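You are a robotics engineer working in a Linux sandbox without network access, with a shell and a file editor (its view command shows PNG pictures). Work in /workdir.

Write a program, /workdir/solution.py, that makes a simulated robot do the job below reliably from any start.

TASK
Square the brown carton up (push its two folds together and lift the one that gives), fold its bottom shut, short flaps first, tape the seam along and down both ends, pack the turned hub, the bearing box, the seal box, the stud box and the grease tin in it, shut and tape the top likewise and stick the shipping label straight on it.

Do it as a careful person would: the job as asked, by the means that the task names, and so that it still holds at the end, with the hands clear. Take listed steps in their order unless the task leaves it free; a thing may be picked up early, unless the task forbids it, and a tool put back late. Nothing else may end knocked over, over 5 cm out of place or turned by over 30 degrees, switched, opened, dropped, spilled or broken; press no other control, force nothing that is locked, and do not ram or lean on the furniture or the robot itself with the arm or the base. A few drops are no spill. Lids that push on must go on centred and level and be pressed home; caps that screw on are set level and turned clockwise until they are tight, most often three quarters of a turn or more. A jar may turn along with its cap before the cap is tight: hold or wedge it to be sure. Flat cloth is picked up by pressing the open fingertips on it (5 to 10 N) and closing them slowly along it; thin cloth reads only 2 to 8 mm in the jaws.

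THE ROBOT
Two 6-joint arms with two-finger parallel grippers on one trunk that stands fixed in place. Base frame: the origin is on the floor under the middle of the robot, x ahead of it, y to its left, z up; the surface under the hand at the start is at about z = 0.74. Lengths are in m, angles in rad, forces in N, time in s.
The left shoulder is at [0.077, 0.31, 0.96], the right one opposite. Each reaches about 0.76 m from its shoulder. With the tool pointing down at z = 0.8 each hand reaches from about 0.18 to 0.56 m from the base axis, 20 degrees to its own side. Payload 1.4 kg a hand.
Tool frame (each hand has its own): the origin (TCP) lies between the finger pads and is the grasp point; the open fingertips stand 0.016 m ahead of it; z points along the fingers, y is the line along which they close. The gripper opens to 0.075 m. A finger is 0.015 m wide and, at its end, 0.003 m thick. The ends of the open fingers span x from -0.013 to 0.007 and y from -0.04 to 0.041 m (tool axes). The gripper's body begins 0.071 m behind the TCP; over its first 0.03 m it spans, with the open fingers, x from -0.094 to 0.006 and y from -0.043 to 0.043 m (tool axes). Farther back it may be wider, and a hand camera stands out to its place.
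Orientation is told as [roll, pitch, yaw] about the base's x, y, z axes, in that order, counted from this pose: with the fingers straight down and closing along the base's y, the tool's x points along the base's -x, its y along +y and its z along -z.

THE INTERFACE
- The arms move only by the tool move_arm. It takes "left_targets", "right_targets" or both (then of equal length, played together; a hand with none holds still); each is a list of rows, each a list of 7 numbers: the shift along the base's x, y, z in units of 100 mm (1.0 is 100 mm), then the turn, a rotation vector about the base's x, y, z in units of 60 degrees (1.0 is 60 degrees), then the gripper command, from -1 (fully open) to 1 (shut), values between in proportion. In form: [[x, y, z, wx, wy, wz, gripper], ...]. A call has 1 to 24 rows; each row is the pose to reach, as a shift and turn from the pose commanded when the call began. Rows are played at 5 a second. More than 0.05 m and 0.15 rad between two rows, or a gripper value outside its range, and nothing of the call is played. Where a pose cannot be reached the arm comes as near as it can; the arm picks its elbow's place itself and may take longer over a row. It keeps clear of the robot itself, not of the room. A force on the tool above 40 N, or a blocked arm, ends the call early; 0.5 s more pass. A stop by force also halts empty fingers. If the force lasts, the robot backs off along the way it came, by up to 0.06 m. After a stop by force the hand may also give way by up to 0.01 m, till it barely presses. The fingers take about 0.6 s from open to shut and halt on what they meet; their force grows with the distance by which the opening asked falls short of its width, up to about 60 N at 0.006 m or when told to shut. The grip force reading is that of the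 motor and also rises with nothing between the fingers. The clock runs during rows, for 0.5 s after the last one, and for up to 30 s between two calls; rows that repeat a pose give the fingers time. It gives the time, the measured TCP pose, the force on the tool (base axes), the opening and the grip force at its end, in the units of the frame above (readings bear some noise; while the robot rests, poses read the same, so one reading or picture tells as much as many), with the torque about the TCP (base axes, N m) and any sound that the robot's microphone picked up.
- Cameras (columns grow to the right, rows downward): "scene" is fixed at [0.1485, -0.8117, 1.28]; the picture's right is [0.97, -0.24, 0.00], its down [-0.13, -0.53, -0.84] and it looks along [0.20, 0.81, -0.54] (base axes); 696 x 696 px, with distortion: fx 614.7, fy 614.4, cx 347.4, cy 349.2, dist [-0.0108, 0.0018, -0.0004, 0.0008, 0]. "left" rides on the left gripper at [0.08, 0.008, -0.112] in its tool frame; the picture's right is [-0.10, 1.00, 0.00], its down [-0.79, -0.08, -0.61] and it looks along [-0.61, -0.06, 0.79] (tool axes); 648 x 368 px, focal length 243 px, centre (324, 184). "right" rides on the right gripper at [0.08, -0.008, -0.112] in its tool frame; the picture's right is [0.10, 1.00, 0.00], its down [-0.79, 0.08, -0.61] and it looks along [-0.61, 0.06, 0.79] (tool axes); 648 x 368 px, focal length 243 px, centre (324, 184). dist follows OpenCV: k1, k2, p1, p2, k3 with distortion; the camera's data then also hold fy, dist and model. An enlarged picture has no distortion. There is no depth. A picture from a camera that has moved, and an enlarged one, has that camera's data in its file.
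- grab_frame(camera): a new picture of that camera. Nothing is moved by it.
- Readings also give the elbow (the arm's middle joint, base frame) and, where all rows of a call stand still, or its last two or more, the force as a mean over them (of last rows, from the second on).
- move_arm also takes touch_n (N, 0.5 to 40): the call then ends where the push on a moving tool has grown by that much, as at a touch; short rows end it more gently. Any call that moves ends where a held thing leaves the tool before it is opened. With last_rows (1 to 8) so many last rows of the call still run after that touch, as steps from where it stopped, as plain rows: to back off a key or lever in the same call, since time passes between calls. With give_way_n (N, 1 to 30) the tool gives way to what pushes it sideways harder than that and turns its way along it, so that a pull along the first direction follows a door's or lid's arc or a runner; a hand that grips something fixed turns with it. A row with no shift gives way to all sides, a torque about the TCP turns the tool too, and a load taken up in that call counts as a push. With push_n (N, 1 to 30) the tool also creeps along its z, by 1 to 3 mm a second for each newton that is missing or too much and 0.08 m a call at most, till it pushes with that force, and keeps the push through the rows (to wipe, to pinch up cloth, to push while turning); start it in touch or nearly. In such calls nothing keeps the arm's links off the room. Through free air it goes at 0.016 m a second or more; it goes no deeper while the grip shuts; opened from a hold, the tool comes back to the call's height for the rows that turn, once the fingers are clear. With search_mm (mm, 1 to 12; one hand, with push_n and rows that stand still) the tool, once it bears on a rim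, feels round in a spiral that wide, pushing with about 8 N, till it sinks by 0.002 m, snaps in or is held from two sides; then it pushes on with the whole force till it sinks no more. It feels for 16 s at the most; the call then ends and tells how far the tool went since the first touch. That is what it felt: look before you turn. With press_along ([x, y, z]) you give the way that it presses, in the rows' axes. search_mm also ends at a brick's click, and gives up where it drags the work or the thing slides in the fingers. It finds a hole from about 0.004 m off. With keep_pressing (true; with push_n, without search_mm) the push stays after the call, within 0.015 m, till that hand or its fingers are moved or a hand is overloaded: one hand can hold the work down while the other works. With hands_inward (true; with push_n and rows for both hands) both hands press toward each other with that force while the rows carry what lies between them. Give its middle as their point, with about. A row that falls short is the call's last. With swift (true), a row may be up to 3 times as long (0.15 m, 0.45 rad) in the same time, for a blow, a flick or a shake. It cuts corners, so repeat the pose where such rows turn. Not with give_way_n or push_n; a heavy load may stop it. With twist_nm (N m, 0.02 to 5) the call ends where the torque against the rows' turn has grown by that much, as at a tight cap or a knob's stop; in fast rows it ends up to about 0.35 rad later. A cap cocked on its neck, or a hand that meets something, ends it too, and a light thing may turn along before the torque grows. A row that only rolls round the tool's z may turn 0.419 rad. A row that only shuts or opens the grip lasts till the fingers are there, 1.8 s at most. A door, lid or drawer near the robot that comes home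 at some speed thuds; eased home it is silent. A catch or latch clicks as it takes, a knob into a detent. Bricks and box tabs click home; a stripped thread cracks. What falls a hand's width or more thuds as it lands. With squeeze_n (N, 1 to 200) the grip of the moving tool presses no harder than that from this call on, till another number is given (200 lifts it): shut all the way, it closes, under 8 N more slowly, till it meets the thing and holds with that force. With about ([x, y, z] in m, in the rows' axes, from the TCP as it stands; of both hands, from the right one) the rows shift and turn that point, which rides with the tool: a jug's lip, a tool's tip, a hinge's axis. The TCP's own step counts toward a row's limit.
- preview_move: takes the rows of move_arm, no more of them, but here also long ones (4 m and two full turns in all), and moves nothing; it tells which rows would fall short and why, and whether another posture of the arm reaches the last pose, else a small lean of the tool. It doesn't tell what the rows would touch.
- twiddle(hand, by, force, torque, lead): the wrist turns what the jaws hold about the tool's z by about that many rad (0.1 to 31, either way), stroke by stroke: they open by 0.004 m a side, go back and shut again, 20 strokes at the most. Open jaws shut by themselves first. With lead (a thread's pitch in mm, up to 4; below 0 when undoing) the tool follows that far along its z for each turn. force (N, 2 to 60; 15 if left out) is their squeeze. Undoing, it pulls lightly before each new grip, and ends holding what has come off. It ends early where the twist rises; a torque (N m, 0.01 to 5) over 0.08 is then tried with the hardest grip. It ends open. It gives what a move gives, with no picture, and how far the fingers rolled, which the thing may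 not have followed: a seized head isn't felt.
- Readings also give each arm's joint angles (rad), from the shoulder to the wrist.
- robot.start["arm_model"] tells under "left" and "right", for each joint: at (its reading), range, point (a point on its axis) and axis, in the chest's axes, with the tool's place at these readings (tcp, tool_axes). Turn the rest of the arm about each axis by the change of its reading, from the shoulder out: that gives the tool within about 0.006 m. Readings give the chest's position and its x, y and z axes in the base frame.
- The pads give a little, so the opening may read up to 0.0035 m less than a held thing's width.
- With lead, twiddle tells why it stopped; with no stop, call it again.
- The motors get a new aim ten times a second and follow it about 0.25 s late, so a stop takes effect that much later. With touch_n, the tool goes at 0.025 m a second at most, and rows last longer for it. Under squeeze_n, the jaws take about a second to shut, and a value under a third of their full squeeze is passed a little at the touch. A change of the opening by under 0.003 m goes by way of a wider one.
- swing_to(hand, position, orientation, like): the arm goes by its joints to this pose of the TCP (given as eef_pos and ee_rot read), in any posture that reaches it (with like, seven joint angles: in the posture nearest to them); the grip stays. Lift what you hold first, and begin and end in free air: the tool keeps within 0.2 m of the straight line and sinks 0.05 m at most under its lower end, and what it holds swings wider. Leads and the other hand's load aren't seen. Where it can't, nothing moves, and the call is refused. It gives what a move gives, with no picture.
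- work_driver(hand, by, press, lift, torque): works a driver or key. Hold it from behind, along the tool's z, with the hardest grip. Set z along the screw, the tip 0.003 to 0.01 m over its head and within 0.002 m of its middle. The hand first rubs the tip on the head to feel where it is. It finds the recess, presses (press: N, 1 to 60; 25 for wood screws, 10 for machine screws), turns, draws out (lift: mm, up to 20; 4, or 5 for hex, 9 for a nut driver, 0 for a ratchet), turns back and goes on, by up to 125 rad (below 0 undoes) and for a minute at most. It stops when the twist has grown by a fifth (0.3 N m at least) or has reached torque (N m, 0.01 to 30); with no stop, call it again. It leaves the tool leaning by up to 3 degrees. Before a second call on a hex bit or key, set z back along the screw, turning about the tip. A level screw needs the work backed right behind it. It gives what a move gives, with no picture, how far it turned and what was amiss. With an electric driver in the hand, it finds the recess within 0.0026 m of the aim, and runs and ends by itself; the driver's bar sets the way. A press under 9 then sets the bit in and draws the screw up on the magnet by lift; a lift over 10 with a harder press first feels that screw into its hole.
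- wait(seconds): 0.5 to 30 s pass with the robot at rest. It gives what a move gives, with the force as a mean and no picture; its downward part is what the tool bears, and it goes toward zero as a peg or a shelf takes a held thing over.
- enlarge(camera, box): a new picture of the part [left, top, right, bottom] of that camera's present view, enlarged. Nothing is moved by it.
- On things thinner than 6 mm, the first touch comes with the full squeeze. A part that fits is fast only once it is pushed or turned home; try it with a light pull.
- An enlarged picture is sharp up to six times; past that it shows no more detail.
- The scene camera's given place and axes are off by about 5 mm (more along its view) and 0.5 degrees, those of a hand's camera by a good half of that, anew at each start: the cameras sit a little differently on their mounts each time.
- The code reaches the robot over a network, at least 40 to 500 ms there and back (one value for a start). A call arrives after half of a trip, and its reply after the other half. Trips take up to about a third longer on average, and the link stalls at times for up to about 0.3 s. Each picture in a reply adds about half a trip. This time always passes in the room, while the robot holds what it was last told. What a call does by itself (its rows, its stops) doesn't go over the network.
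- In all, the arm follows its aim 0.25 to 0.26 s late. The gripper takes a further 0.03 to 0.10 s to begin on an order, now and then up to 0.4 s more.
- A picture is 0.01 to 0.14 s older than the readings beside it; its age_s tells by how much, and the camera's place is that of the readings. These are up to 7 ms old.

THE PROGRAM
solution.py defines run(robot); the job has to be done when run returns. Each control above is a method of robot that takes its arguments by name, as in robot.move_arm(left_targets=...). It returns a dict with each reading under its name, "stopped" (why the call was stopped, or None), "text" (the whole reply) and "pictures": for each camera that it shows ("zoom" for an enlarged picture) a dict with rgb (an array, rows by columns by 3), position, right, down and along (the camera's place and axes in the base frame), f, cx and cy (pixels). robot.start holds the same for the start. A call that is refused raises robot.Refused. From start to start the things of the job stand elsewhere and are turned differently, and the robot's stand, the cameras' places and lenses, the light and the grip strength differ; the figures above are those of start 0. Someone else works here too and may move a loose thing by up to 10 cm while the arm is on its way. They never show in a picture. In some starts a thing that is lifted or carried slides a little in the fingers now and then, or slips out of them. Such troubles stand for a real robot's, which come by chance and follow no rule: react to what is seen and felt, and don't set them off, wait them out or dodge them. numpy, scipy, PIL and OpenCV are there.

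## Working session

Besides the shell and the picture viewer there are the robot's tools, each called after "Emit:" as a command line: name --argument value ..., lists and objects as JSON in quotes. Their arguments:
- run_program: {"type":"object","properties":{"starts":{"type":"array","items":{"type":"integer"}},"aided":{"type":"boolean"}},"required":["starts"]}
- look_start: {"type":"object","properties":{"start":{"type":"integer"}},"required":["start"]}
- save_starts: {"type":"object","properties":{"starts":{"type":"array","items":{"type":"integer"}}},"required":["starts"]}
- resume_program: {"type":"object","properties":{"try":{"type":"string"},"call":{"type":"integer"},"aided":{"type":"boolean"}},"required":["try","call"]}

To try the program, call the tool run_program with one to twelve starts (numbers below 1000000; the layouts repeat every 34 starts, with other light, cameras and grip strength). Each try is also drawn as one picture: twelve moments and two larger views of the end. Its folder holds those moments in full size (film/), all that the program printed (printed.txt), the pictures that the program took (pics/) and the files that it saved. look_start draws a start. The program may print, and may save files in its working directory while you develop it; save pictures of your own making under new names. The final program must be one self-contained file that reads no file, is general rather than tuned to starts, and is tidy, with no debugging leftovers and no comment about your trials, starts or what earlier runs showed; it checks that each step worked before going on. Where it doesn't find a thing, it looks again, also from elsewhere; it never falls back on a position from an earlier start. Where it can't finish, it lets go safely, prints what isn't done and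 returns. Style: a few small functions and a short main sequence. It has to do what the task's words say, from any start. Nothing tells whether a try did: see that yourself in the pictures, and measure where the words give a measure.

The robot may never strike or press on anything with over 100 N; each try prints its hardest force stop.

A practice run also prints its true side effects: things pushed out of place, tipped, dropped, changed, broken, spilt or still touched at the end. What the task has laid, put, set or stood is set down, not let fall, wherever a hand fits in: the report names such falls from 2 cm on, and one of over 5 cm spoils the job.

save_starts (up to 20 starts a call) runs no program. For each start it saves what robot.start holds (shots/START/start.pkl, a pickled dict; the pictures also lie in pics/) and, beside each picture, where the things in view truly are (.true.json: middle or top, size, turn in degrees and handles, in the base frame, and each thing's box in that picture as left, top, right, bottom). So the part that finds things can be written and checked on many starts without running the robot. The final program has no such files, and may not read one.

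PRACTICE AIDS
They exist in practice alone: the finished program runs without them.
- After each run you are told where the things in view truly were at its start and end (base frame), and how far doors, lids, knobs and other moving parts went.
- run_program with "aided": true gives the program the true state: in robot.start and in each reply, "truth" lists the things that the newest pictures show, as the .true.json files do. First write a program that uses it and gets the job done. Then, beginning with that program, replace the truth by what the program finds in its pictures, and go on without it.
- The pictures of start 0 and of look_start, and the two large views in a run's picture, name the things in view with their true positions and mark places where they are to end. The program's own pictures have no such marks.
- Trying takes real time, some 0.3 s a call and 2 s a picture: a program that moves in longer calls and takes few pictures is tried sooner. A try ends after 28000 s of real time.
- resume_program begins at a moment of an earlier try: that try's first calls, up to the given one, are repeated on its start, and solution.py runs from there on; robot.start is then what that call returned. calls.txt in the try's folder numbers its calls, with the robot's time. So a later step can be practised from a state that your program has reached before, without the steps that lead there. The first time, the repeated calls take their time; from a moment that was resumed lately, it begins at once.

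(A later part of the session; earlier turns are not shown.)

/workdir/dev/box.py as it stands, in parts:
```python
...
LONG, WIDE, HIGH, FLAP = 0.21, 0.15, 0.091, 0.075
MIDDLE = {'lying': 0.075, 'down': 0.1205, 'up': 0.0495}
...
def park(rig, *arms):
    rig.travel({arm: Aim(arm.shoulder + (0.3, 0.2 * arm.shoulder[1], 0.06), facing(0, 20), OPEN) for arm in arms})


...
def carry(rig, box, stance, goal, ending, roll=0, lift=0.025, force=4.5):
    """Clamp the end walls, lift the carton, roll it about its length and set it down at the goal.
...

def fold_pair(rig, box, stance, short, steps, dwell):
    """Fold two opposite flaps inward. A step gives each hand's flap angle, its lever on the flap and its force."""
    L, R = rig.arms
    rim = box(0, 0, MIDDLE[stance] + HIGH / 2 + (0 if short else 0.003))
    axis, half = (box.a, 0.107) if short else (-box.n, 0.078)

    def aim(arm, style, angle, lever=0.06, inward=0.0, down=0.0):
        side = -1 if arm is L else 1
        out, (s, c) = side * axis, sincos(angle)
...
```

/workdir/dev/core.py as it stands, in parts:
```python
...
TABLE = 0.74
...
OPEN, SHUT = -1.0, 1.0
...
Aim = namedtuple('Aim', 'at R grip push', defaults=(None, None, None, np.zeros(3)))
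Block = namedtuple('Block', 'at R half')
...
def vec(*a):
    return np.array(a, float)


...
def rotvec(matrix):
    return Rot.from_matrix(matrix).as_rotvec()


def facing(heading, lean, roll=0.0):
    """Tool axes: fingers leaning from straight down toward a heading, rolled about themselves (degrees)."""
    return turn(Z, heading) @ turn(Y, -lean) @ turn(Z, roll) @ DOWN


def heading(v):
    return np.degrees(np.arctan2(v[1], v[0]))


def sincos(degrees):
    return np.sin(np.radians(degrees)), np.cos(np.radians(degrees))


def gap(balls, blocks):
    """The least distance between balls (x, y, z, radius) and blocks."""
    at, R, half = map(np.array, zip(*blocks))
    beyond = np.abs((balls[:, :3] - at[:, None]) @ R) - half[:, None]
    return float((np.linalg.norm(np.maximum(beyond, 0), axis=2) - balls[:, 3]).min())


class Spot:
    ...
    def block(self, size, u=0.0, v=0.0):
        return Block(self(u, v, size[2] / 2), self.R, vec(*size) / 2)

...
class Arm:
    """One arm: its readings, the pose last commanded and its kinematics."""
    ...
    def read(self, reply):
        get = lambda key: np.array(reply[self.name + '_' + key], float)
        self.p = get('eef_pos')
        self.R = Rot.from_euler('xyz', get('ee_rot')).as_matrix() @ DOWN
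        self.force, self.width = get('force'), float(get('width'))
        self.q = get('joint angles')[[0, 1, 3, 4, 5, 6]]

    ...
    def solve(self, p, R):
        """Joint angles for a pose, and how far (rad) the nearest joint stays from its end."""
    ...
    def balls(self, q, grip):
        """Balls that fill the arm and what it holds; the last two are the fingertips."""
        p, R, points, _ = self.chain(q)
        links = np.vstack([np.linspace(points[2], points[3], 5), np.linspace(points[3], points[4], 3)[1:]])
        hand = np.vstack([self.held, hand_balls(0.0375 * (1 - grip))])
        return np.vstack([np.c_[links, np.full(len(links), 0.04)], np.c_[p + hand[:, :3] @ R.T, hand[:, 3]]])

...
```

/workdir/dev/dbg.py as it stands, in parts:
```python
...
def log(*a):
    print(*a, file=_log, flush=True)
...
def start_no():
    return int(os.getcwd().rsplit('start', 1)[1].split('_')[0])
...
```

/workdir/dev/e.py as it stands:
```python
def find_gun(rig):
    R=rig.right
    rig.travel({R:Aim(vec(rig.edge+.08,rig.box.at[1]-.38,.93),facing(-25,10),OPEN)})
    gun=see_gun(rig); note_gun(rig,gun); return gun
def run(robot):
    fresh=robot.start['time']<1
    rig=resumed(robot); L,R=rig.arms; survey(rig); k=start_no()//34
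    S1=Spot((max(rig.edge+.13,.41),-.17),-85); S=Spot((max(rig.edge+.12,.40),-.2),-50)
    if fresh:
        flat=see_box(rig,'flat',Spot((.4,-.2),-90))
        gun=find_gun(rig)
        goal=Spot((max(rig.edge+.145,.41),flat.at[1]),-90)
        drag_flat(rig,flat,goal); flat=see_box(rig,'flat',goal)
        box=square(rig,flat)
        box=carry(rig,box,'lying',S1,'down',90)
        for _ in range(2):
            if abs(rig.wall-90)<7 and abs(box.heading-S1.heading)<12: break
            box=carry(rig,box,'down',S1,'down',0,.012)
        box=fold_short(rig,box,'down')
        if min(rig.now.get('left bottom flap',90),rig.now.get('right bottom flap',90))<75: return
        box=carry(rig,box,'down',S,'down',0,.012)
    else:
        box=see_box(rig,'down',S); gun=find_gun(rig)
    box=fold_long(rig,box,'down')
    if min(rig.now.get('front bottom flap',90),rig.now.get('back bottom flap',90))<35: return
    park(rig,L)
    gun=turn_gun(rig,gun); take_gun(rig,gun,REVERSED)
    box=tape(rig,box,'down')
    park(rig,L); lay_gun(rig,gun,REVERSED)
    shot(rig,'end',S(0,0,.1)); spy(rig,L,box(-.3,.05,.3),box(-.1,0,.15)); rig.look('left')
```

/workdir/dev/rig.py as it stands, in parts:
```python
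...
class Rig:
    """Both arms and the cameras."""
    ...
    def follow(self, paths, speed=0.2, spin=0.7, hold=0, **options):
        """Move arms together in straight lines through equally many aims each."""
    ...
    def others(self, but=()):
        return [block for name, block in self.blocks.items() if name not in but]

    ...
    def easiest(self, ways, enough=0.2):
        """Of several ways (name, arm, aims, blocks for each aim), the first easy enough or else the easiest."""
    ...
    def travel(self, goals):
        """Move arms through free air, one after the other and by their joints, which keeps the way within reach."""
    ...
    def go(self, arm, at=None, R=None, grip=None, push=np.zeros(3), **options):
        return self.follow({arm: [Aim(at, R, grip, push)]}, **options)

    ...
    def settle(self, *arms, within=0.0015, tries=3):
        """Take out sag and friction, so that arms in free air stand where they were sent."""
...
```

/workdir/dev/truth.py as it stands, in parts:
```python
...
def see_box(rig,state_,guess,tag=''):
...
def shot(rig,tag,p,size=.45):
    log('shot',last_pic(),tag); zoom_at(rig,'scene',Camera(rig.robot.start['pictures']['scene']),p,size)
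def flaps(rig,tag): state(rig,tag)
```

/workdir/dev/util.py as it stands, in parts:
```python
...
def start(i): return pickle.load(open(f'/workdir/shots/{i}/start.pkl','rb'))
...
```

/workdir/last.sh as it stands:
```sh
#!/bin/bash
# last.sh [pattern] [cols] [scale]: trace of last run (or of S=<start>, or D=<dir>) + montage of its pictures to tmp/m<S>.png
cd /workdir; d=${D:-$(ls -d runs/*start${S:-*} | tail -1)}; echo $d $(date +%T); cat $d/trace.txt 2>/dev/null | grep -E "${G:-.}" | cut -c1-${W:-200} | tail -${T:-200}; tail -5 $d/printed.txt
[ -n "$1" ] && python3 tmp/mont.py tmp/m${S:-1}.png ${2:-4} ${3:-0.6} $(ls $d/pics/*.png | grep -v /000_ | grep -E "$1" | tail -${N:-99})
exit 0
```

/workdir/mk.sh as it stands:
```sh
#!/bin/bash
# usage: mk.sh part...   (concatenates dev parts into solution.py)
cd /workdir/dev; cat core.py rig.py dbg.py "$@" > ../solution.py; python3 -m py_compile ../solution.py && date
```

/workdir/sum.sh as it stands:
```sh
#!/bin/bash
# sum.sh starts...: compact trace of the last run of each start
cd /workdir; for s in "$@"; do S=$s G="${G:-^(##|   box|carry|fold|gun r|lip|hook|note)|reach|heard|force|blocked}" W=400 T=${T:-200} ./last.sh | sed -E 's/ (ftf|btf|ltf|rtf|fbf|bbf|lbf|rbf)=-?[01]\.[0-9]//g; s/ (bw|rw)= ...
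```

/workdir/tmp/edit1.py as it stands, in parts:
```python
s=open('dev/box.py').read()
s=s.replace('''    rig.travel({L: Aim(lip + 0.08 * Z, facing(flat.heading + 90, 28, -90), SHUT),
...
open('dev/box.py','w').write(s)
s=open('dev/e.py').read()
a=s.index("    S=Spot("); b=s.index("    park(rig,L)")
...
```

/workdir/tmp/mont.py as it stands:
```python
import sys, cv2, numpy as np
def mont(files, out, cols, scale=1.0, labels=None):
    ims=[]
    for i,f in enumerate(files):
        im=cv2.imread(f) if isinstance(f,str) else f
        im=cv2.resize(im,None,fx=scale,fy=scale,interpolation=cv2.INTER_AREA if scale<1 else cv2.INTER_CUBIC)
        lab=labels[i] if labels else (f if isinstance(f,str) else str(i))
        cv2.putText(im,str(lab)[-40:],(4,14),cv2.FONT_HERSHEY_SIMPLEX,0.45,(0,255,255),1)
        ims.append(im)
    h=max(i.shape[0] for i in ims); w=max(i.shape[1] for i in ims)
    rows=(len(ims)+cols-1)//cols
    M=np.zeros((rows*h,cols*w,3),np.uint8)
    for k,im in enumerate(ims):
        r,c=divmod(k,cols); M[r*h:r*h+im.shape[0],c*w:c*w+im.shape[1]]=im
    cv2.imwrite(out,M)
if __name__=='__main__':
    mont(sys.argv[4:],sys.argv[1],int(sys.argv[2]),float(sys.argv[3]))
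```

```bash
cd /workdir; python3 tmp/mont.py tmp/m1.png 3 0.75 runs/037_start35/pics/050_scene.png shots/13/pics/000_scene.png runs/037_start59/pics/129_*.png; ls runs/037_start59/pics | tail -8; python3 - <<'E'
import pickle
s=pickle.load(open('/workdir/shots/1/start.pkl','rb'))
print(s['arm_model']['left']); print([k for k in s])
E
```

```text
126_scene.json
126_scene.png
128_scene.json
128_scene.png
129_zoom.json
129_zoom.png
131_scene.json
131_scene.png
{'at': [-0.47997, 0.1021, 0.0, 1.82143, 1.21946, 1.58546, -0.47647], 'range': [[-2.58309, 3.01942], [-1.53589, 2.05949], [0.0, 0.0], [0.03491, 3.05433], [-1.53589, 1.53589], [0.03491, 3.10669], [-2.05949, 2.05949]], 'point': [[0.06, 0.3, -0.0409], [0.0778, 0.3092, 0.0], [0.0778, 0.3092, 0.0], [0.1016, 0.3216, 0.2626], [0.3239, 0.4374, 0.2343], [0.3589, 0.4556, 0.1603], [0.3235, 0.4378, 0.125]], 'axis': [[0.0, 0.0, -1.0], [-0.4618, 0.887, 0.0], [0.0, 0.0, 0.0], [-0.4618, 0.887, 0.0], [-0.4618, 0.887, 0.0], [0.887, 0.4618, -0.0014], [0.008, -0.0124, 0.9999]], 'slides': [False, False, False, False, False, False, False], 'tcp': [0.2785, 0.4393, -0.0056], 'tool_axes': [[-1.0, -0.0036, 0.008], [-0.0035, 0.9999, 0.0124], [-0.008, 0.0124, -0.9999]]}
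['stopped', 'text', 'time', 'left_eef_pos', 'left_ee_rot', 'left_force', 'left_moment', 'left_width', 'left_gripper_force', 'left_joint angles', 'left_elbow', 'right_eef_pos', 'right_ee_rot', 'right_force', 'right_moment', 'right_width', 'right_gripper_force', 'right_joint angles', 'right_elbow', 'chest position', 'chest axes', 'pictures', 'arm_model']
```

View /workdir/tmp/m1.png

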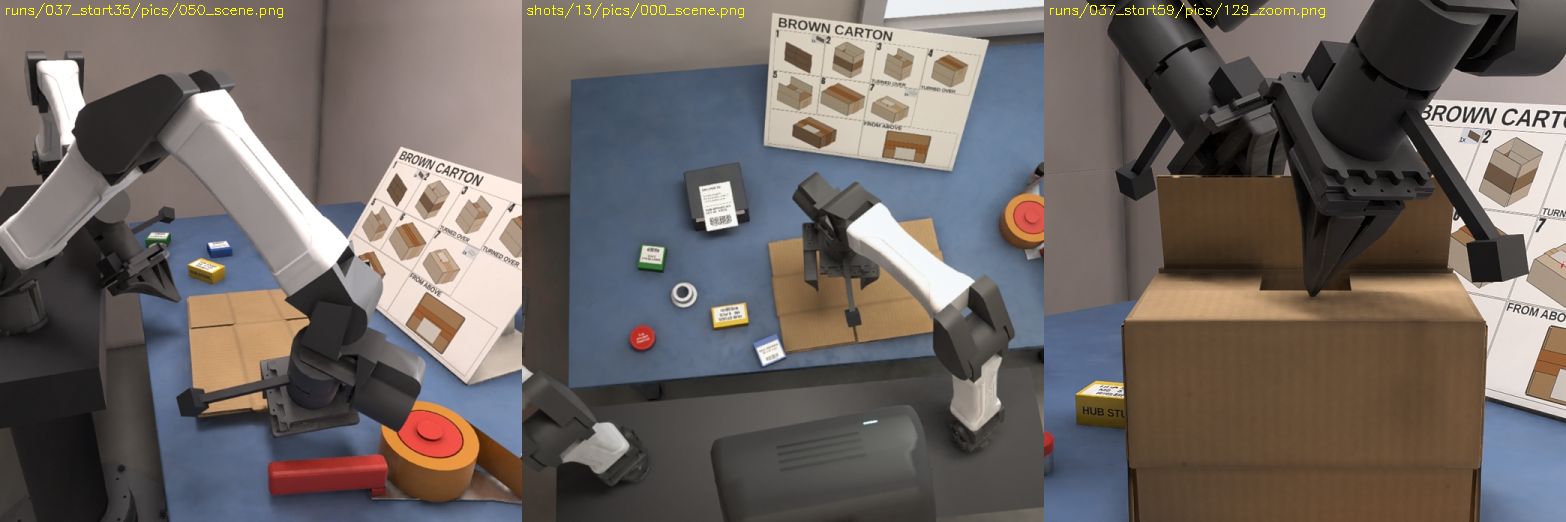

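```bash
cd /workdir; S=59 T=32 W=120 ./last.sh '1(18|2[0-8])_scene' 3 0.7
```

```text
runs/037_start59 16:21:48
fold left (65, 55, -20) 0.06
fold right (45, 55, 0) 0.06
R t169 at 362,-277,1013 e 2,-3,-1 d 0,0,0 F 1,0,1 w0.0 
L t174 at 533,-135,1017 e -1,-2,3 d 0,0,0 F -5,4,-2 w0.0 
L t176 at 530,-136,926 e 2,2,2 d 0,0,0 F 5,-3,1 w0.0 
R t176 at 366,-270,964 e -1,-1,1 d 0,0,0 F 0,-1,0 w0.0 
L t177 at 528,-137,922 e 0,1,-2 d 0,0,0 F 1,-1,0 w0.0 
R t177 at 366,-268,962 e -1,1,-2 d 0,0,0 F 0,1,0 w0.0 
L t178 at 526,-138,922 e -2,0,-2 d 0,0,0 F -4,2,-1 w0.0 
R t178 at 368,-268,963 e 1,0,0 d 0,0,0 F 0,-1,0 w0.0 
L t179 at 529,-139,928 e 0,-1,4 d 0,0,0 F -2,0,0 w0.0 
L t182 at 499,-158,926 e -9,-4,-3 d 0,2,-1 F 2,3,1 w0.0 
R t182 at 416,-230,954 e -1,-2,-1 d 0,0,0 F -2,-3,4 w0.0 
## 118 1 front [0.386, -0.258, 0.861] yaw -43.0 tilt 90 bbf=9.4 btf=1.1 bw=92.6 fbf=39.8 ftf=0.2 lbf=88.7 ltf=0.0 lw=87.
L t185 at 507,-156,931 e -1,-2,2 d 0,0,0 F 3,-3,0 w0.0 
R t185 at 433,-228,910 e -16,6,1 d 0,4,0 F -4,2,9 w0.0 
## 120 5 front [0.39, -0.269, 0.861] yaw -42.0 tilt 90 bbf=2.7 btf=0.5 bw=90.8 fbf=90.3 ftf=2.1 lbf=90.1 lw=89.2 rbf=90.
L t188 at 491,-166,967 e -5,-2,0 d 0,1,-1 F 1,4,-1 w0.0 
R t188 at 434,-228,910 e -12,10,1 d 2,3,0 F -3,0,13 w0.0 
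## 122 9 front [0.39, -0.269, 0.861] yaw -42.0 tilt 90 bbf=9.0 bw=90.8 fbf=90.3 ftf=1.6 lbf=90.1 lw=89.2 rbf=90.2 rtf=-0
L t192 at 471,-156,911 e 19,21,-13 d 3,0,4 F 9,2,8 w0.0 
R t192 at 425,-236,909 e -20,1,0 d 0,5,-1 F -4,-1,14 w0.0 
## 124 13 front [0.383, -0.277, 0.86] yaw -42.0 tilt 90 bbf=22.1 btf=-7.2 bw=90.7 fbf=90.3 ftf=10.1 lbf=90.1 lw=89.3 rbf
L t194 at 472,-155,910 e 26,17,1 d 1,-3,5 F 6,0,10 w0.0 
R t194 at 425,-236,908 e -20,1,-1 d 0,5,0 F -2,0,15 w0.0 
## 126 17 front [0.382, -0.278, 0.86] yaw -42.0 tilt 90 bbf=22.7 btf=-7.5 bw=90.7 fbf=90.3 ftf=10.4 lbf=90.1 lw=89.3 rbf
## 128 max front [0.382, -0.278, 0.86] yaw -42.0 tilt 90 bbf=22.7 btf=-7.5 bw=90.7 fbf=90.3 ftf=10.4 lbf=90.1 lw=89.3 rb
shot 128 folded
L t203 at 486,-174,1009 e -1,-4,4 d 0,-1,0 F -4,4,-2 w0.0 
R t203 at 408,-235,1004 e 1,1,-2 d 0,0,0 F -1,0,-1 w0.0 
## 131 down front [0.384, -0.302, 0.861] yaw -32.0 tilt 90 bbf=10.4 btf=-1.0 bw=92.6 fbf=53.2 lbf=89.6 lw=87.4 rbf=89.8 
   box [ 0.42  -0.238] -32.0 off [ 10. -43.] 19
```

View /workdir/tmp/m59.png

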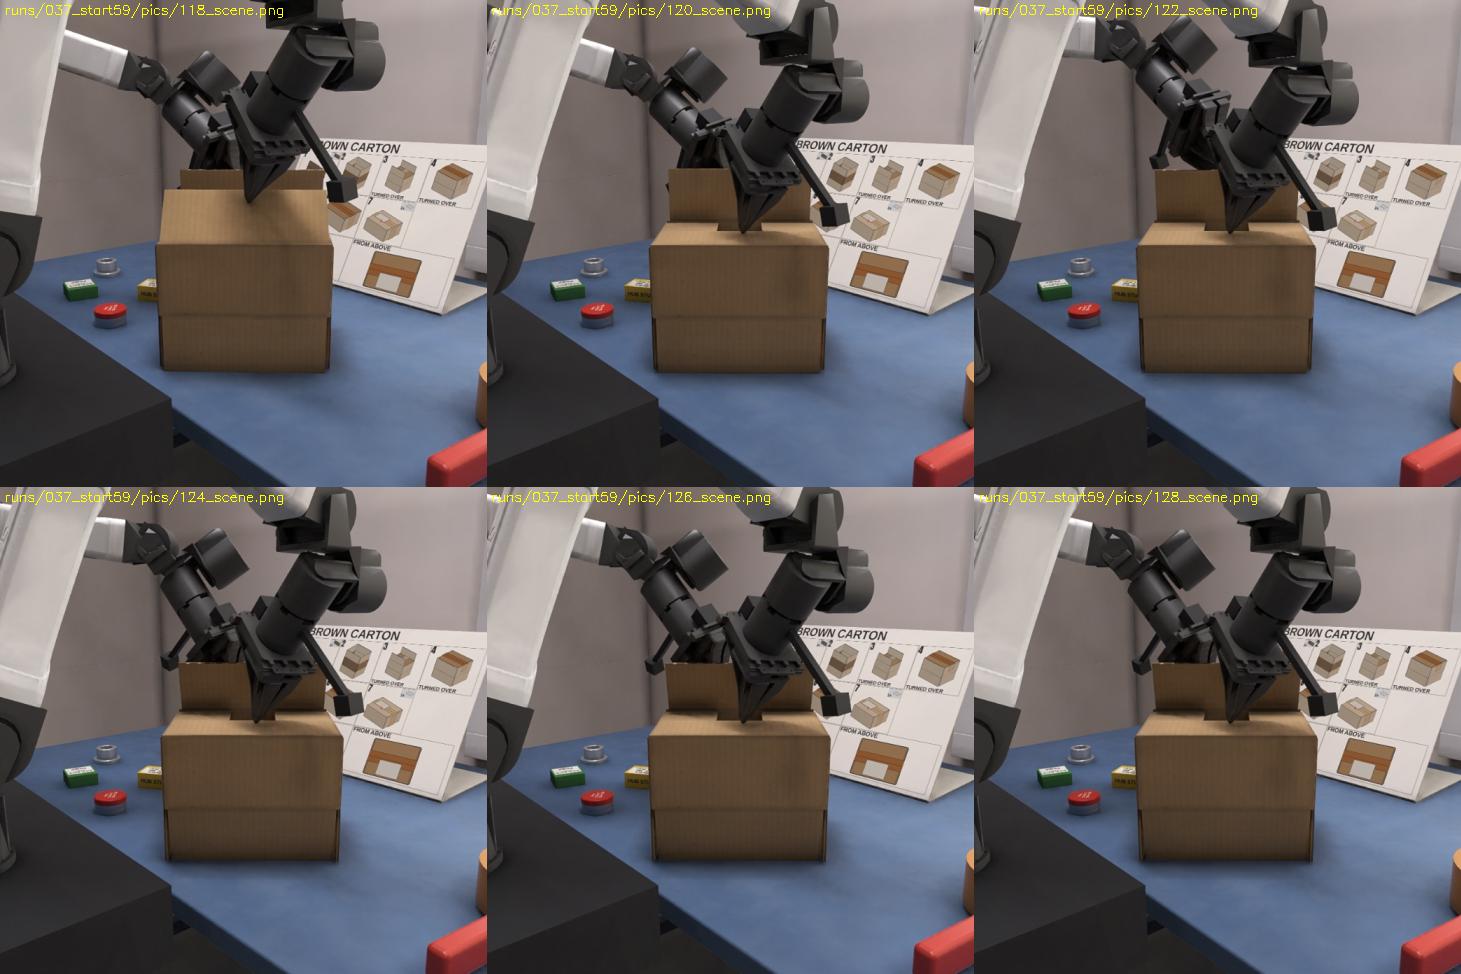

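```bash
cd /workdir; python3 - <<'E'
s=open('dev/box.py').read()
a=s.index('def fold_pair(')
s=s[:a]+'''def flap_tip(hinge, out, angle, lever):
    """A point on a flap that is folded inward by an angle."""
    sine, cosine = sincos(angle)
    return hinge + lever * (cosine * Z - sine * out)


def flap_push(out, angle, stiffness):
    """The force that a flap takes at this angle, near its edge."""
    sine, cosine = sincos(angle)
    return -stiffness * (angle >= 0) * min(2.5 + 0.058 * angle, 7) * (cosine * out + sine * Z)


def fold_short(rig, box, stance, upto=140):
    """Fold both short flaps at once, so that the pushes cancel, and too far, as they spring back."""
    L, R = rig.arms
    rim = box(0, 0.008, MIDDLE[stance] + HIGH / 2)

    def aim(arm, style, angle, stiffness=0.85, lever=0.06):
        out = -box.a if arm is L else box.a
        faced = facing(heading(-out) + style[0], np.interp(angle, (0, 70), (style[1], 30)), style[2])
        return Aim(flap_tip(rim + 0.107 * out, out, angle, lever), faced, SHUT, flap_push(out, angle, stiffness))

    near = rig.others('carton') + [box.block((LONG - 0.01, WIDE - 0.01, rim[2] - TABLE - 0.05))]
    style = {}
    for arm, offs in ((L, (0, 10)), (R, (0, -10, -20, -30, -40))):
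        styles = [(off, lean, roll) for off in offs for lean in (55, 45, 35) for roll in (0, -20, 20)]
        style[arm], ease = rig.easiest(((s, arm, [aim(arm, s, angle) for angle in (-25, 30, 70, upto)], [near] * 4)
                                        for s in styles), 0.06)
        log('fold', arm.name, style[arm], '%.2f' % ease)  # DEV
    both = lambda steps, **how: rig.follow({arm: [aim(arm, style[arm], *s) for s in steps] for arm in rig.arms}, **how)
    rig.travel({arm: aim(arm, style[arm], -15, 0, 0.11) for arm in rig.arms})
    both([(-25,)], speed=0.12)
    rig.settle(L, R)
    both([(angle,) for angle in (0, 15, 30, 45, *np.linspace(60, upto, 5))], speed=0.06, spin=0.3, hold=1)
    rig.robot.wait(seconds=6)
    flaps(rig, 'max')  # DEV
    both([(angle, 0) for angle in np.linspace(upto - 20, 30, 4)] + [(15, 0, 0.1)], speed=0.1)
    return see_box(rig, stance, box)


def fold_long(rig, box, stance):
    """Crease the near flap while the right hand backs the carton, then the far one while the left holds it down."""
    L, R = rig.arms
    n, outs = box.n, {L: -box.n, R: box.n}
    hinges = {arm: box(0, 0, MIDDLE[stance] + HIGH / 2 + 0.003) + 0.08 * out for arm, out in outs.items()}
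    place = lambda arm, angle, lever=0.06: flap_tip(hinges[arm], outs[arm], angle, lever)
    aside = lambda arm, angle: np.interp(angle, (50, 90), (0, 0.02)) * (box.a if arm is R else -box.a)
    near = rig.others('carton') + [box.block((LONG - 0.01, WIDE - 0.01, MIDDLE[stance]))]
    faced = {}
    for arm, options in ((L, [facing(box.heading + off, lean) for lean in (30, 38, 46) for off in (45, 35, 25)]),
                         (R, [facing(box.heading + 90, lean) for lean in (-8, 0, 8, 16, 24)])):
        faced[arm], ease = rig.easiest(((f, arm, [Aim(place(arm, *at), f, SHUT) for at in ((-15, 0.11), (-50, 0.035), (90,))],
                                         [near] * 3) for f in options), 0.1)
        log('fold', arm.name, np.degrees(np.arccos(-faced[arm][2, 2])).round(), heading(faced[arm][:, 2]).round(), '%.2f' % ease)  # DEV

    def fold(worker, helper, hold):
        for angles in ((0, 12), (25, 40), (55, 70), (80, 90)):
            before = helper.at
            pushes = [flap_push(outs[worker], angle, 1.25) for angle in angles]
            rig.follow({worker: [Aim(place(worker, angle) + aside(worker, angle), push=push + 0.3 * (push @ outs[worker]) * Z)
                                 for angle, push in zip(angles, pushes)],
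                        helper: [hold._replace(push=hold.push - (push @ n) * n) for push in pushes]}, speed=0.05)
            hinges[worker] = hinges[worker] + ((helper.at - before) @ n) * n
            flaps(rig, str(angles[1]))  # DEV

    rig.travel({arm: Aim(place(arm, -15, 0.11), faced[arm], SHUT) for arm in rig.arms})
    rig.follow({L: [Aim(place(L, -25))], R: [Aim(place(R, -20, 0.08))]}, speed=0.12)
    rig.go(R, place(R, -45, 0.035), speed=0.12)
    rig.settle(L, R)
    rig.follow({L: [Aim(place(L, 0), push=2 * n)], R: [Aim(place(R, 0, 0.025), push=-2 * n)]}, speed=0.05, hold=1)
    drift = ((R.at - R.aim.at) @ n) * n
    hinges = {arm: hinge + drift for arm, hinge in hinges.items()}
    fold(L, R, Aim(R.aim.at))
    hinges[R] = hinges[L] + 0.16 * n
    pin = Aim(L.aim.at, push=-14 * Z)
    rig.follow({L: [pin] * 2, R: [Aim(place(R, -40, 0.035)), Aim(place(R, -15))]}, speed=0.08)
    fold(R, L, pin)
    rig.robot.wait(seconds=4)
    shot(rig, 'folded', box(0, 0, .15), .35)  # DEV
    rig.follow({arm: [Aim(place(arm, 75) + aside(arm, 90)), Aim(place(arm, 45) + aside(arm, 90)),
                      Aim(place(arm, 20, 0.1) + aside(arm, 90))] for arm in rig.arms}, speed=0.1)
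    return see_box(rig, stance, box)
'''
open('dev/box.py','w').write(s)
s=open('dev/e.py').read()
a=s.index("        box=carry(rig,box,'down',S,'down',0,.012)"); b=s.index("    park(rig,L)\n")
s=s[:a]+'''    else:
        box=see_box(rig,'down',S1); gun=find_gun(rig)
    box=fold_long(rig,box,'down')
    if min(rig.now.get('front bottom flap',90),rig.now.get('back bottom flap',90))<35: return
    box=carry(rig,box,'down',S,'down',0,.012)
'''+s[b:]
s=s.replace("    fresh=robot","    if start_no()==0: return probe(robot)\n    fresh=robot")
s+='''
def probe(robot):
    rig=Rig(robot); L,R=rig.arms; rng=np.random.default_rng(0)
    rig.travel({R:Aim(vec(.2,-.7,1.0),facing(-70,20),SHUT),L:Aim(vec(.4,0,1.05),facing(-30,30),SHUT)})
    out=[]
    while len(out)<130:
        h=rng.uniform(-70,30); f=facing(h,rng.uniform(0,80),rng.choice([-90,-45,0,0,45,90])); y=rng.uniform(-.3,.3); z=rng.uniform(.75,1.1)
        x=rng.uniform(.15,.3)
        if min(L.solve(vec(xx,y+dy,z+dz),f)[1] for xx in (x,x+.07,x+.14) for dy in(0,) for dz in (0,))<.05: continue
        xs=x+np.linspace(.2,0,21)
        rows=[[*((vec(xx,y,z)-L.sent[0])*10),*(rotvec(f@L.sent[1].T)/np.radians(60)),1] for xx in xs]
        r=robot.preview_move(left_targets=[list(map(float,r)) for r in rows])
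        out.append((xs,y,z,f,r['text']))
    pickle.dump(out,open('probe.pkl','wb'))
'''
open('dev/e.py','w').write(s)
E
./mk.sh truth.py box.py tape.py e.py; sed -n '80,97p' runs/037_start59/calls.txt | cut -c1-100
```

```text
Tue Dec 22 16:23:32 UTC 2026
80 153.6 s move_arm
81 154.5 s move_arm
82 156.7 s move_arm
83 157.0 s enlarge
84 159.5 s move_arm
85 159.7 s enlarge
86 162.7 s move_arm
87 162.9 s enlarge
88 165.1 s move_arm
89 165.3 s grab_frame
90 169.2 s move_arm
91 174.4 s move_arm
92 175.9 s move_arm
93 176.8 s move_arm
94 177.7 s move_arm
95 178.7 s move_arm
96 181.8 s move_arm
97 182.0 s grab_frame
```

Emit:
run_program --starts '[0]' --aided true

```text
start 0: the program ran to its end; ended at 22 s after 132 calls; force stops 0; side effects: none; picture: runs/038_start0/film.png
truly, at the start (base frame, m): brown carton middle [0.311, -0.149, 0.742], turned -84.0 degrees; turned hub middle [0.426, 0.008, 0.755], turned 162.0 degrees; brown carton inside top [0.272, -0.153, 0.818], turned -84.0 degrees; bearing box middle [0.262, 0.051, 0.75], turned 85.0 degrees; seal box middle [0.43, 0.105, 0.751], turned -66.0 degrees; stud box middle [0.301, 0.24, 0.754], turned -14.0 degrees; grease tin middle [0.476, 0.255, 0.753], turned 0.0 degrees; shipping label middle [0.532, 0.105, 0.815], turned -76.0 degrees; brown carton left bottom flap middle [0.229, -0.127, 0.748], turned to 0.0 degrees (shut 90.0, open 0.0); brown carton left wall middle [0.308, -0.119, 0.748], turned to 2.0 degrees (shut 90.0, open 0.0); brown carton front bottom flap middle [0.228, -0.158, 0.742], turned to 0.0 degrees (shut 90.0, open 0.0); brown carton left top flap middle [0.388, -0.111, 0.748], turned to 0.0 degrees (shut 90.0, open 0.0); brown carton front top flap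 middle [0.395, -0.14, 0.742], turned to 0.0 degrees (shut 90.0, open 0.0); brown carton back bottom flap middle [0.244, -0.307, 0.751], turned to 0.0 degrees (shut 90.0, open 0.0); brown carton back wall middle [0.327, -0.298, 0.751], turned to 178.0 degrees (shut 90.0, open 0.0); brown carton right bottom flap middle [0.251, -0.336, 0.744], turned to -0.0 degrees (shut 90.0, open 0.0)
truly, at the end (base frame, m): brown carton middle [0.311, -0.149, 0.742], turned -84.0 degrees; turned hub middle [0.426, 0.008, 0.755], turned 162.0 degrees; brown carton inside top [0.272, -0.153, 0.818], turned -84.0 degrees; bearing box middle [0.262, 0.051, 0.75], turned 85.0 degrees; seal box middle [0.43, 0.105, 0.751], turned -66.0 degrees; stud box middle [0.301, 0.24, 0.754], turned -14.0 degrees; shipping label middle [0.532, 0.105, 0.815], turned -76.0 degrees; brown carton left top flap middle [0.388, -0.111, 0.748], turned to 0.0 degrees (shut 90.0, open 0.0); brown carton left wall middle [0.308, -0.119, 0.748], turned to 2.0 degrees (shut 90.0, open 0.0); label feeder middle [0.564, 0.112, 0.777], turned -76.0 degrees; brown carton front top flap middle [0.395, -0.14, 0.742], turned to 0.0 degrees (shut 90.0, open 0.0); brown carton left bottom flap middle [0.229, -0.127, 0.748], turned to 0.0 degrees (shut 90.0, open 0.0); red tape gun middle [0.441, -0.517, 0.769], turned 0.0 degrees; brown carton front bottom flap middle [0.228, -0.158, 0.742], turned to 0.0 degrees (shut 90.0, open 0.0); carton leaflet middle [0.652, -0.192, 0.873], turned -91.0 degrees; brown carton back top flap middle [0.41, -0.29, 0.751], turned to 0.0 degrees (shut 90.0, open 0.0)
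truly, parts that move: brown carton left bottom flap turns from 90 (shut) to 0 (open) degrees: 0 at the start, 0 to 0 on the way, 0 at the end; brown carton left wall turns from 90 (shut) to 0 (open) degrees: 2 at the start, 2 to 2 on the way, 2 at the end; brown carton front bottom flap turns from 90 (shut) to 0 (open) degrees: 0 at the start, 0 to 0 on the way, 0 at the end; brown carton left top flap turns from 90 (shut) to 0 (open) degrees: 0 at the start, 0 to 0 on the way, 0 at the end; brown carton front top flap turns from 90 (shut) to 0 (open) degrees: 0 at the start, 0 to 0 on the way, 0 at the end; brown carton back bottom flap turns from 90 (shut) to 0 (open) degrees: 0 at the start, 0 to 0 on the way, 0 at the end; brown carton back wall turns from 90 (shut) to 0 (open) degrees: 178 at the start, 178 to 178 on the way, 178 at the end; brown carton right bottom flap turns from 90 (shut) to 0 (open) degrees: -0 at the start, -0 to -0 on the way, -0 at the end
```

```bash
cd /workdir; cat dev/util.py; cat > tmp/body.py <<'E'
import sys,re,pickle; sys.path.insert(0,'/workdir/dev')
exec(open('/workdir/dev/core.py').read()); np.set_printoptions(precision=3,suppress=True,linewidth=200)
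s=pickle.load(open('/workdir/shots/0/start.pkl','rb')); L=Arm('left',s)
D=pickle.load(open('/workdir/runs/038_start0/probe.pkl','rb'))
print(D[0][4][:900]); print(D[5][4][:900])
E
python3 tmp/body.py; grep -n grab_frame runs/037_start59/calls.txt | sed -n '1,40p' | tr '\n' ';' | cut -c1-900
```

```text
import sys,pickle,json,glob,os
sys.path.insert(0,'/workdir/dev'); sys.path.insert(0,'/workdir/tmp')
import numpy as np, cv2
from mont import mont
np.set_printoptions(precision=3,suppress=True,linewidth=160)
def loadpic(png):
    d=json.load(open(png[:-4]+'.json')); d['rgb']=cv2.imread(png)[:,:,::-1].copy(); return d
def start(i): return pickle.load(open(f'/workdir/shots/{i}/start.pkl','rb'))
def truth(i):
    th={}
    for c in ['scene','left','right']:
        for t in json.load(open(f'/workdir/shots/{i}/pics/000_{c}.true.json'))['things']: th[t['name']]=t
    return th
def topdown(cam,z=0.74,x=(0.1,0.9),y=(-0.85,0.5),res=0.002):
    xs=np.arange(x[1],x[0],-res); ys=np.arange(y[1],y[0],-res)
    P=np.stack(list(np.meshgrid(xs,ys,indexing='ij'))+[np.full((len(xs),len(ys)),z)],-1)
    uv=cam.project(P).astype(np.float32)
    return cv2.remap(cam.rgb[:,:,::-1].copy(),uv[...,0],uv[...,1],cv2.INTER_LINEAR)
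every row is in reach
left hand would fall short: row 14, 15, 16, 17, 18, 19, 20, 21 (row 14: the arm would meet the robot's body; short by 0.005 m and 0.0 rad; no clear posture reaches the last pose from here; it does with the tool turned by [-0.035, 0.262, 0.0] rad about the base axes)
1:1 0.1 s grab_frame;2:2 0.5 s grab_frame;3:3 0.8 s grab_frame;4:4 1.1 s grab_frame;6:6 3.9 s grab_frame;14:14 20.4 s grab_frame;24:24 39.3 s grab_frame;27:27 47.9 s grab_frame;30:30 53.6 s grab_frame;37:37 64.6 s grab_frame;40:40 75.7 s grab_frame;45:45 89.8 s grab_frame;46:46 90.1 s grab_frame;60:60 116.5 s grab_frame;67:67 129.2 s grab_frame;69:69 132.8 s grab_frame;71:71 134.4 s grab_frame;73:73 141.4 s grab_frame;76:76 145.4 s grab_frame;89:89 165.3 s grab_frame;97:97 182.0 s grab_frame;99:99 184.9 s grab_frame;101:101 188.7 s grab_frame;103:103 192.6 s grab_frame;105:105 194.2 s grab_frame;107:107 199.3 s grab_frame;110:110 202.8 s grab_frame;
```

```bash
cd /workdir; cat > tmp/body.py <<'E'
import sys,re,pickle; sys.path.insert(0,'/workdir/dev')
exec(open('/workdir/dev/core.py').read()); np.set_printoptions(precision=3,suppress=True,linewidth=200)
s=pickle.load(open('/workdir/shots/0/start.pkl','rb')); L=Arm('left',s)
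D=pickle.load(open('/workdir/runs/038_start0/probe.pkl','rb'))
bench=Block(vec(0, 0, 0.77), np.eye(3), vec(0.15, 0.47, 0.09))
rows=[];free=[]
for xs,y,z,f,t in D:
    m=re.search(r"\(row (\d+): (.*?); short by ([\d.]+) m",t)
    if m and 'body' in m[2] and int(m[1])>1:
        k=int(m[1])-1; p=vec(xs[k]+float(m[3]),y,z); q=L.solve(p,f)[0]; B=L.balls(q,1)
        g=[gap(b[None],[bench]) for b in B]; rows.append((B,min(g),int(np.argmin(g)),y,z,q))
    elif not m: free.append(L.balls(L.solve(vec(xs[-1],y,z),f)[0],1))
    else: print(t[:120])
for B,g,i,y,z,q in sorted(rows,key=lambda r:r[1]):
    j=np.argmin(B[:,0]-B[:,3]+10*(B[:,2]-B[:,3]>1.05)+10*(abs(B[:,1])-B[:,3]>.17))
    print('%.3f'%g,i,B[i,:3],'|',j,B[j],'q',q.round(1))
print(sorted(round(gap(B,[bench]),3) for B in free)[:20])
pickle.dump((rows,free),open('/tmp/body.pkl','wb'))
E
python3 tmp/body.py
```

```text
left hand would fall short: row 3, 4, 5, 6, 7, 8, 9, 10, 11, 12, 13, 14, 15, 16, 17, 18, 19, 20, 21 (row 3: joint 3, 4 a
left hand would fall short: row 1, 2 (row 1: the arm can't take that pose from this posture; short by 0.023 m and 0.07 r
left hand would fall short: row 1, 2, 3 (row 1: the arm can't take that pose from this posture; short by 0.031 m and 0.0
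left hand would fall short: row 1, 2, 3, 4 (row 1: the arm can't take that pose from this posture; short by 0.044 m and 
left hand would fall short: row 20, 21 (row 20: the arm would meet the other arm; short by 0.006 m and 0.0 rad; no clear
left hand would fall short: row 1 (row 1: joint 4 at its end (1 is at the shoulder); short by 0.009 m and 0.07 rad; anot
left hand would fall short: row 15, 16, 17, 18, 19, 20, 21 (row 15: the arm would meet the other arm; short by 0.007 m a
left hand would fall short: row 1, 2, 3, 4, 5, 18, 19, 20, 21 (row 1: the arm can't take that pose from this posture; sh
-0.005 7 [ 0.171 -0.113  0.885] | 1 [0.128 0.048 1.087 0.04 ] q [ 1.3  0.9  1.8 -0.1  2.6  0.9]
-0.000 7 [ 0.182 -0.109  0.88 ] | 1 [0.135 0.052 1.073 0.04 ] q [ 1.3  0.9  1.9 -0.8  2.3  0.3]
0.000 15 [0.17  0.139 0.853] | 3 [0.126 0.13  1.054 0.04 ] q [ 1.2  0.2  2.6  0.2  2.4 -0.1]
0.008 7 [0.193 0.062 0.876] | 2 [0.156 0.128 1.041 0.04 ] q [ 1.1  0.7  2.6 -1.1  2.6  0.5]
0.008 7 [ 0.194 -0.095  0.874] | 1 [0.143 0.058 1.077 0.04 ] q [ 1.2  0.9  1.9 -0.6  2.4  1.3]
0.009 9 [0.178 0.268 0.858] | 4 [0.238 0.201 1.009 0.04 ] q [ 0.5  0.2  2.6  0.1  1.8 -0.2]
0.009 7 [ 0.197 -0.178  0.865] | 0 [0.133 0.048 1.064 0.04 ] q [1.3 1.2 1.2 0.6 2.7 1.3]
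0.009 9 [0.178 0.044 0.828] | 3 [0.153 0.103 1.056 0.04 ] q [ 1.1  0.3  2.4 -0.5  1.6  0. ]
0.009 7 [0.173 0.08  0.901] | 2 [0.138 0.149 1.058 0.04 ] q [ 1.1  0.6  2.7 -1.3  2.5  1.1]
0.010 7 [ 0.194 -0.12   0.88 ] | 1 [0.141 0.046 1.075 0.04 ] q [ 1.3  0.9  1.8 -0.4  1.7 -1.5]
0.010 11 [0.18  0.149 0.839] | 3 [0.165 0.207 1.05  0.04 ] q [ 0.7  0.2  2.8 -0.2  1.5 -1.8]
0.010 11 [ 0.18  -0.104  0.828] | 2 [0.147 0.032 1.072 0.04 ] q [ 1.3  0.7  1.9  0.3  1.9 -0.6]
0.011 9 [0.172 0.126 0.88 ] | 9 [0.172 0.126 0.88  0.019] q [ 0.4 -0.   2.8  0.3  1.6  1.6]
0.011 3 [ 0.198 -0.056  0.876] | 0 [0.159 0.045 1.031 0.04 ] q [ 1.2  1.3  1.5 -0.9  2.3  1.8]
0.012 9 [ 0.179 -0.155  0.87 ] | 3 [ 0.157 -0.048  1.074  0.04 ] q [ 1.3  0.7  1.6 -0.1  2.1  0.3]
0.013 7 [0.167 0.049 0.908] | 2 [0.13  0.136 1.08  0.04 ] q [ 1.2  0.4  2.6 -0.6  2.3 -0.1]
0.014 9 [0.183 0.265 0.846] | 13 [0.264 0.183 0.905 0.02 ] q [ 0.4 -0.1  2.8 -0.2  1.4 -0.1]
0.015 16 [0.177 0.283 0.882] | 9 [0.106 0.216 0.896 0.019] q [ 0.1 -0.3  2.9  0.4  1.5  0.7]
0.015 4 [ 0.195 -0.044  0.893] | 1 [0.159 0.048 1.054 0.04 ] q [ 1.2  1.   1.9 -1.   2.3 -1.4]
0.017 9 [0.186 0.056 0.847] | 3 [0.123 0.159 1.057 0.04 ] q [ 1.1  0.2  2.7 -1.   2.2  0.2]
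0.018 9 [0.187 0.26  0.819] | 4 [0.201 0.205 0.982 0.04 ] q [ 0.6  0.2  2.8 -0.4  2.1 -0.1]
0.023 9 [0.192 0.32  0.814] | 9 [0.192 0.32  0.814 0.019] q [-0.5  0.7  2.5 -0.1  0.6  0. ]
0.023 9 [0.192 0.133 0.821] | 3 [0.135 0.192 1.068 0.04 ] q [ 1.   0.   2.8 -0.2  2.8  0.9]
0.024 9 [ 0.193 -0.154  0.859] | 2 [0.21  0.053 1.056 0.04 ] q [ 1.   0.8  1.9 -0.1  1.6  1.6]
0.068 9 [0.147 0.269 0.947] | 9 [0.147 0.269 0.947 0.019] q [ 0.2 -0.3  2.5  0.6  1.3  0. ]
0.080 26 [0.212 0.223 0.922] | 11 [0.224 0.184 1.037 0.02 ] q [ 0.4 -0.6  2.5  0.9  1.5 -0.3]
[-0.01, -0.008, 0.005, 0.007, 0.01, 0.011, 0.013, 0.013, 0.016, 0.017, 0.02, 0.024, 0.024, 0.031, 0.033, 0.036, 0.038, 0.039, 0.04, 0.041]
```

Emit:
resume_program --try "runs/037_start59" --call 76 --aided true

```text
start 59: the program crashed; ended at 161 s after 10 calls; force stops 0; side effects: none; picture: runs/039_start59/film.png
truly, at the start (base frame, m): brown carton middle [0.458, -0.148, 0.742], turned -90.0 degrees; turned hub middle [0.463, 0.252, 0.755], turned 162.0 degrees; brown carton inside top [0.418, -0.148, 0.818], turned -90.0 degrees; bearing box middle [0.614, 0.219, 0.75], turned 138.0 degrees; seal box middle [0.363, 0.161, 0.751], turned 166.0 degrees; stud box middle [0.463, 0.052, 0.754], turned -57.0 degrees; grease tin middle [0.339, 0.003, 0.753], turned -130.0 degrees; shipping label middle [0.604, 0.104, 0.815], turned -95.0 degrees; brown carton back bottom flap middle [0.375, -0.299, 0.751], turned to 0.0 degrees (shut 90.0, open 0.0); brown carton front bottom flap middle [0.374, -0.149, 0.742], turned to 0.0 degrees (shut 90.0, open 0.0); brown carton left bottom flap middle [0.377, -0.118, 0.748], turned to 0.0 degrees (shut 90.0, open 0.0); brown carton back wall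 middle [0.459, -0.298, 0.751], turned to 178.0 degrees (shut 90.0, open 0.0); brown carton right bottom flap middle [0.379, -0.329, 0.744], turned to -0.0 degrees (shut 90.0, open 0.0); brown carton left wall middle [0.457, -0.118, 0.748], turned to 2.0 degrees (shut 90.0, open 0.0); brown carton right wall middle [0.459, -0.328, 0.744], turned to 2.0 degrees (shut 90.0, open 0.0); brown carton back top flap middle [0.542, -0.297, 0.751], turned to 0.0 degrees (shut 90.0, open 0.0)
truly, at the end (base frame, m): brown carton middle [0.381, -0.181, 0.861], turned -88.0 degrees; turned hub middle [0.463, 0.252, 0.755], turned 162.0 degrees; brown carton inside top [0.458, -0.177, 0.901], turned -88.0 degrees; seal box middle [0.363, 0.161, 0.751], turned 166.0 degrees; stud box middle [0.463, 0.052, 0.754], turned -57.0 degrees; grease tin middle [0.339, 0.003, 0.753], turned -130.0 degrees; shipping label middle [0.604, 0.104, 0.815], turned -95.0 degrees; brown carton front bottom flap middle [0.381, -0.181, 0.945], turned to 0.0 degrees (shut 90.0, open 0.0); brown carton back bottom flap middle [0.535, -0.173, 0.945], turned to 0.0 degrees (shut 90.0, open 0.0); brown carton right bottom flap middle [0.461, -0.246, 0.904], turned to 89.4 degrees (shut 90.0, open 0.0); brown carton left bottom flap middle [0.456, -0.108, 0.904], turned to 88.9 degrees (shut 90.0, open 0.0); brown carton back wall middle [0.535, -0.173, 0.861], turned to 89.7 degrees (shut 90.0, open 0.0); brown carton right wall middle [0.463, -0.284, 0.861], turned to 90.3 degrees (shut 90.0, open 0.0); brown carton left wall middle [0.454, -0.07, 0.861], turned to 90.3 degrees (shut 90.0, open 0.0); brown carton front top flap middle [0.381, -0.181, 0.778], turned to 0.0 degrees (shut 90.0, open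 0.0); brown carton right top flap middle [0.462, -0.284, 0.782], turned to -0.0 degrees (shut 90.0, open 0.0)
truly, parts that move: brown carton back bottom flap turns from 90 (shut) to 0 (open) degrees: 0 at the start, 0 to 0 on the way, 0 at the end; brown carton front bottom flap turns from 90 (shut) to 0 (open) degrees: 0 at the start, -0.1 to 0 on the way, 0 at the end; brown carton left bottom flap turns from 90 (shut) to 0 (open) degrees: 0 at the start, 0 to 152.8 on the way, 88.9 at the end; brown carton back wall turns from 90 (shut) to 0 (open) degrees: 178 at the start, 45 to 178 on the way, 89.7 at the end; brown carton right bottom flap turns from 90 (shut) to 0 (open) degrees: -0 at the start, -0 to 149.2 on the way, 89.4 at the end; brown carton left wall turns from 90 (shut) to 0 (open) degrees: 2 at the start, 2 to 97.9 on the way, 90.3 at the end; brown carton right wall turns from 90 (shut) to 0 (open) degrees: 2 at the start, 2 to 135 on the way, 90.3 at the end; brown carton back top flap turns from 90 (shut) to 0 (open) degrees: 0 at the start, 0 to 0 on the way, 0 at the end
Traceback (most recent call last):
  File "solution.py", line 886, in run
    box=fold_long(rig,box,'down')
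  File "solution.py", line 724, in fold_long
    rig.travel({arm: Aim(place(arm, -15, 0.11), faced[arm], SHUT) for arm in rig.arms})
    ~~~~~~~~~~^^^^^^^^^^^^^^^^^^^^^^^^^^^^^^^^^^^^^^^^^^^^^^^^^^^^^^^^^^^^^^^^^^^^^^^^^
  File "solution.py", line 391, in travel
    raise Stuck(f'the {arm.name} arm finds no way ({trouble})')
<run_path>.Stuck: the right arm finds no way (out of reach)
```

```bash
cd /workdir; ./sum.sh 59
```

```text
runs/039_start59 16:27:02
## 101 down z0.861 tilt 90 lbf=88.9 lw=90.3 rbf=89.4 | box [ 0.454 -0.179] -88.0 off [9. 4.] -3
fold left 38.0 -43.0 0.10
fold right 24.0 2.0 -0.28
R t158 at 562,-251,1005 e -1,-76,-10 d -1,3,-4 F -4,-1,-2 w0.0  right row 9 (row 9: the arm would meet the other arm; short by 0.031 m and 0.035 rad)
R t160 at 563,-213,1032 e 0,-38,16 d 0,-1,-2 F 4,1,3 w0.0  right row 4 (row 4: the arm would meet the other arm; short by 0.037 m and 0.035 rad)
R t161 at 563,-212,1031 e 0,-37,16 d 0,-1,-2 F 0,0,-1 w0.0  right row 1 (row 1: the arm would meet the other arm; short by 0.042 m and 0.052 rad)
    rig.travel({arm: Aim(place(arm, -15, 0.11), faced[arm], SHUT) for arm in rig.arms})
    ~~~~~~~~~~^^^^^^^^^^^^^^^^^^^^^^^^^^^^^^^^^^^^^^^^^^^^^^^^^^^^^^^^^^^^^^^^^^^^^^^^^
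  File "solution.py", line 391, in travel
    raise Stuck(f'the {arm.name} arm finds no way ({trouble})')
<run_path>.Stuck: the right arm finds no way (out of reach)
```

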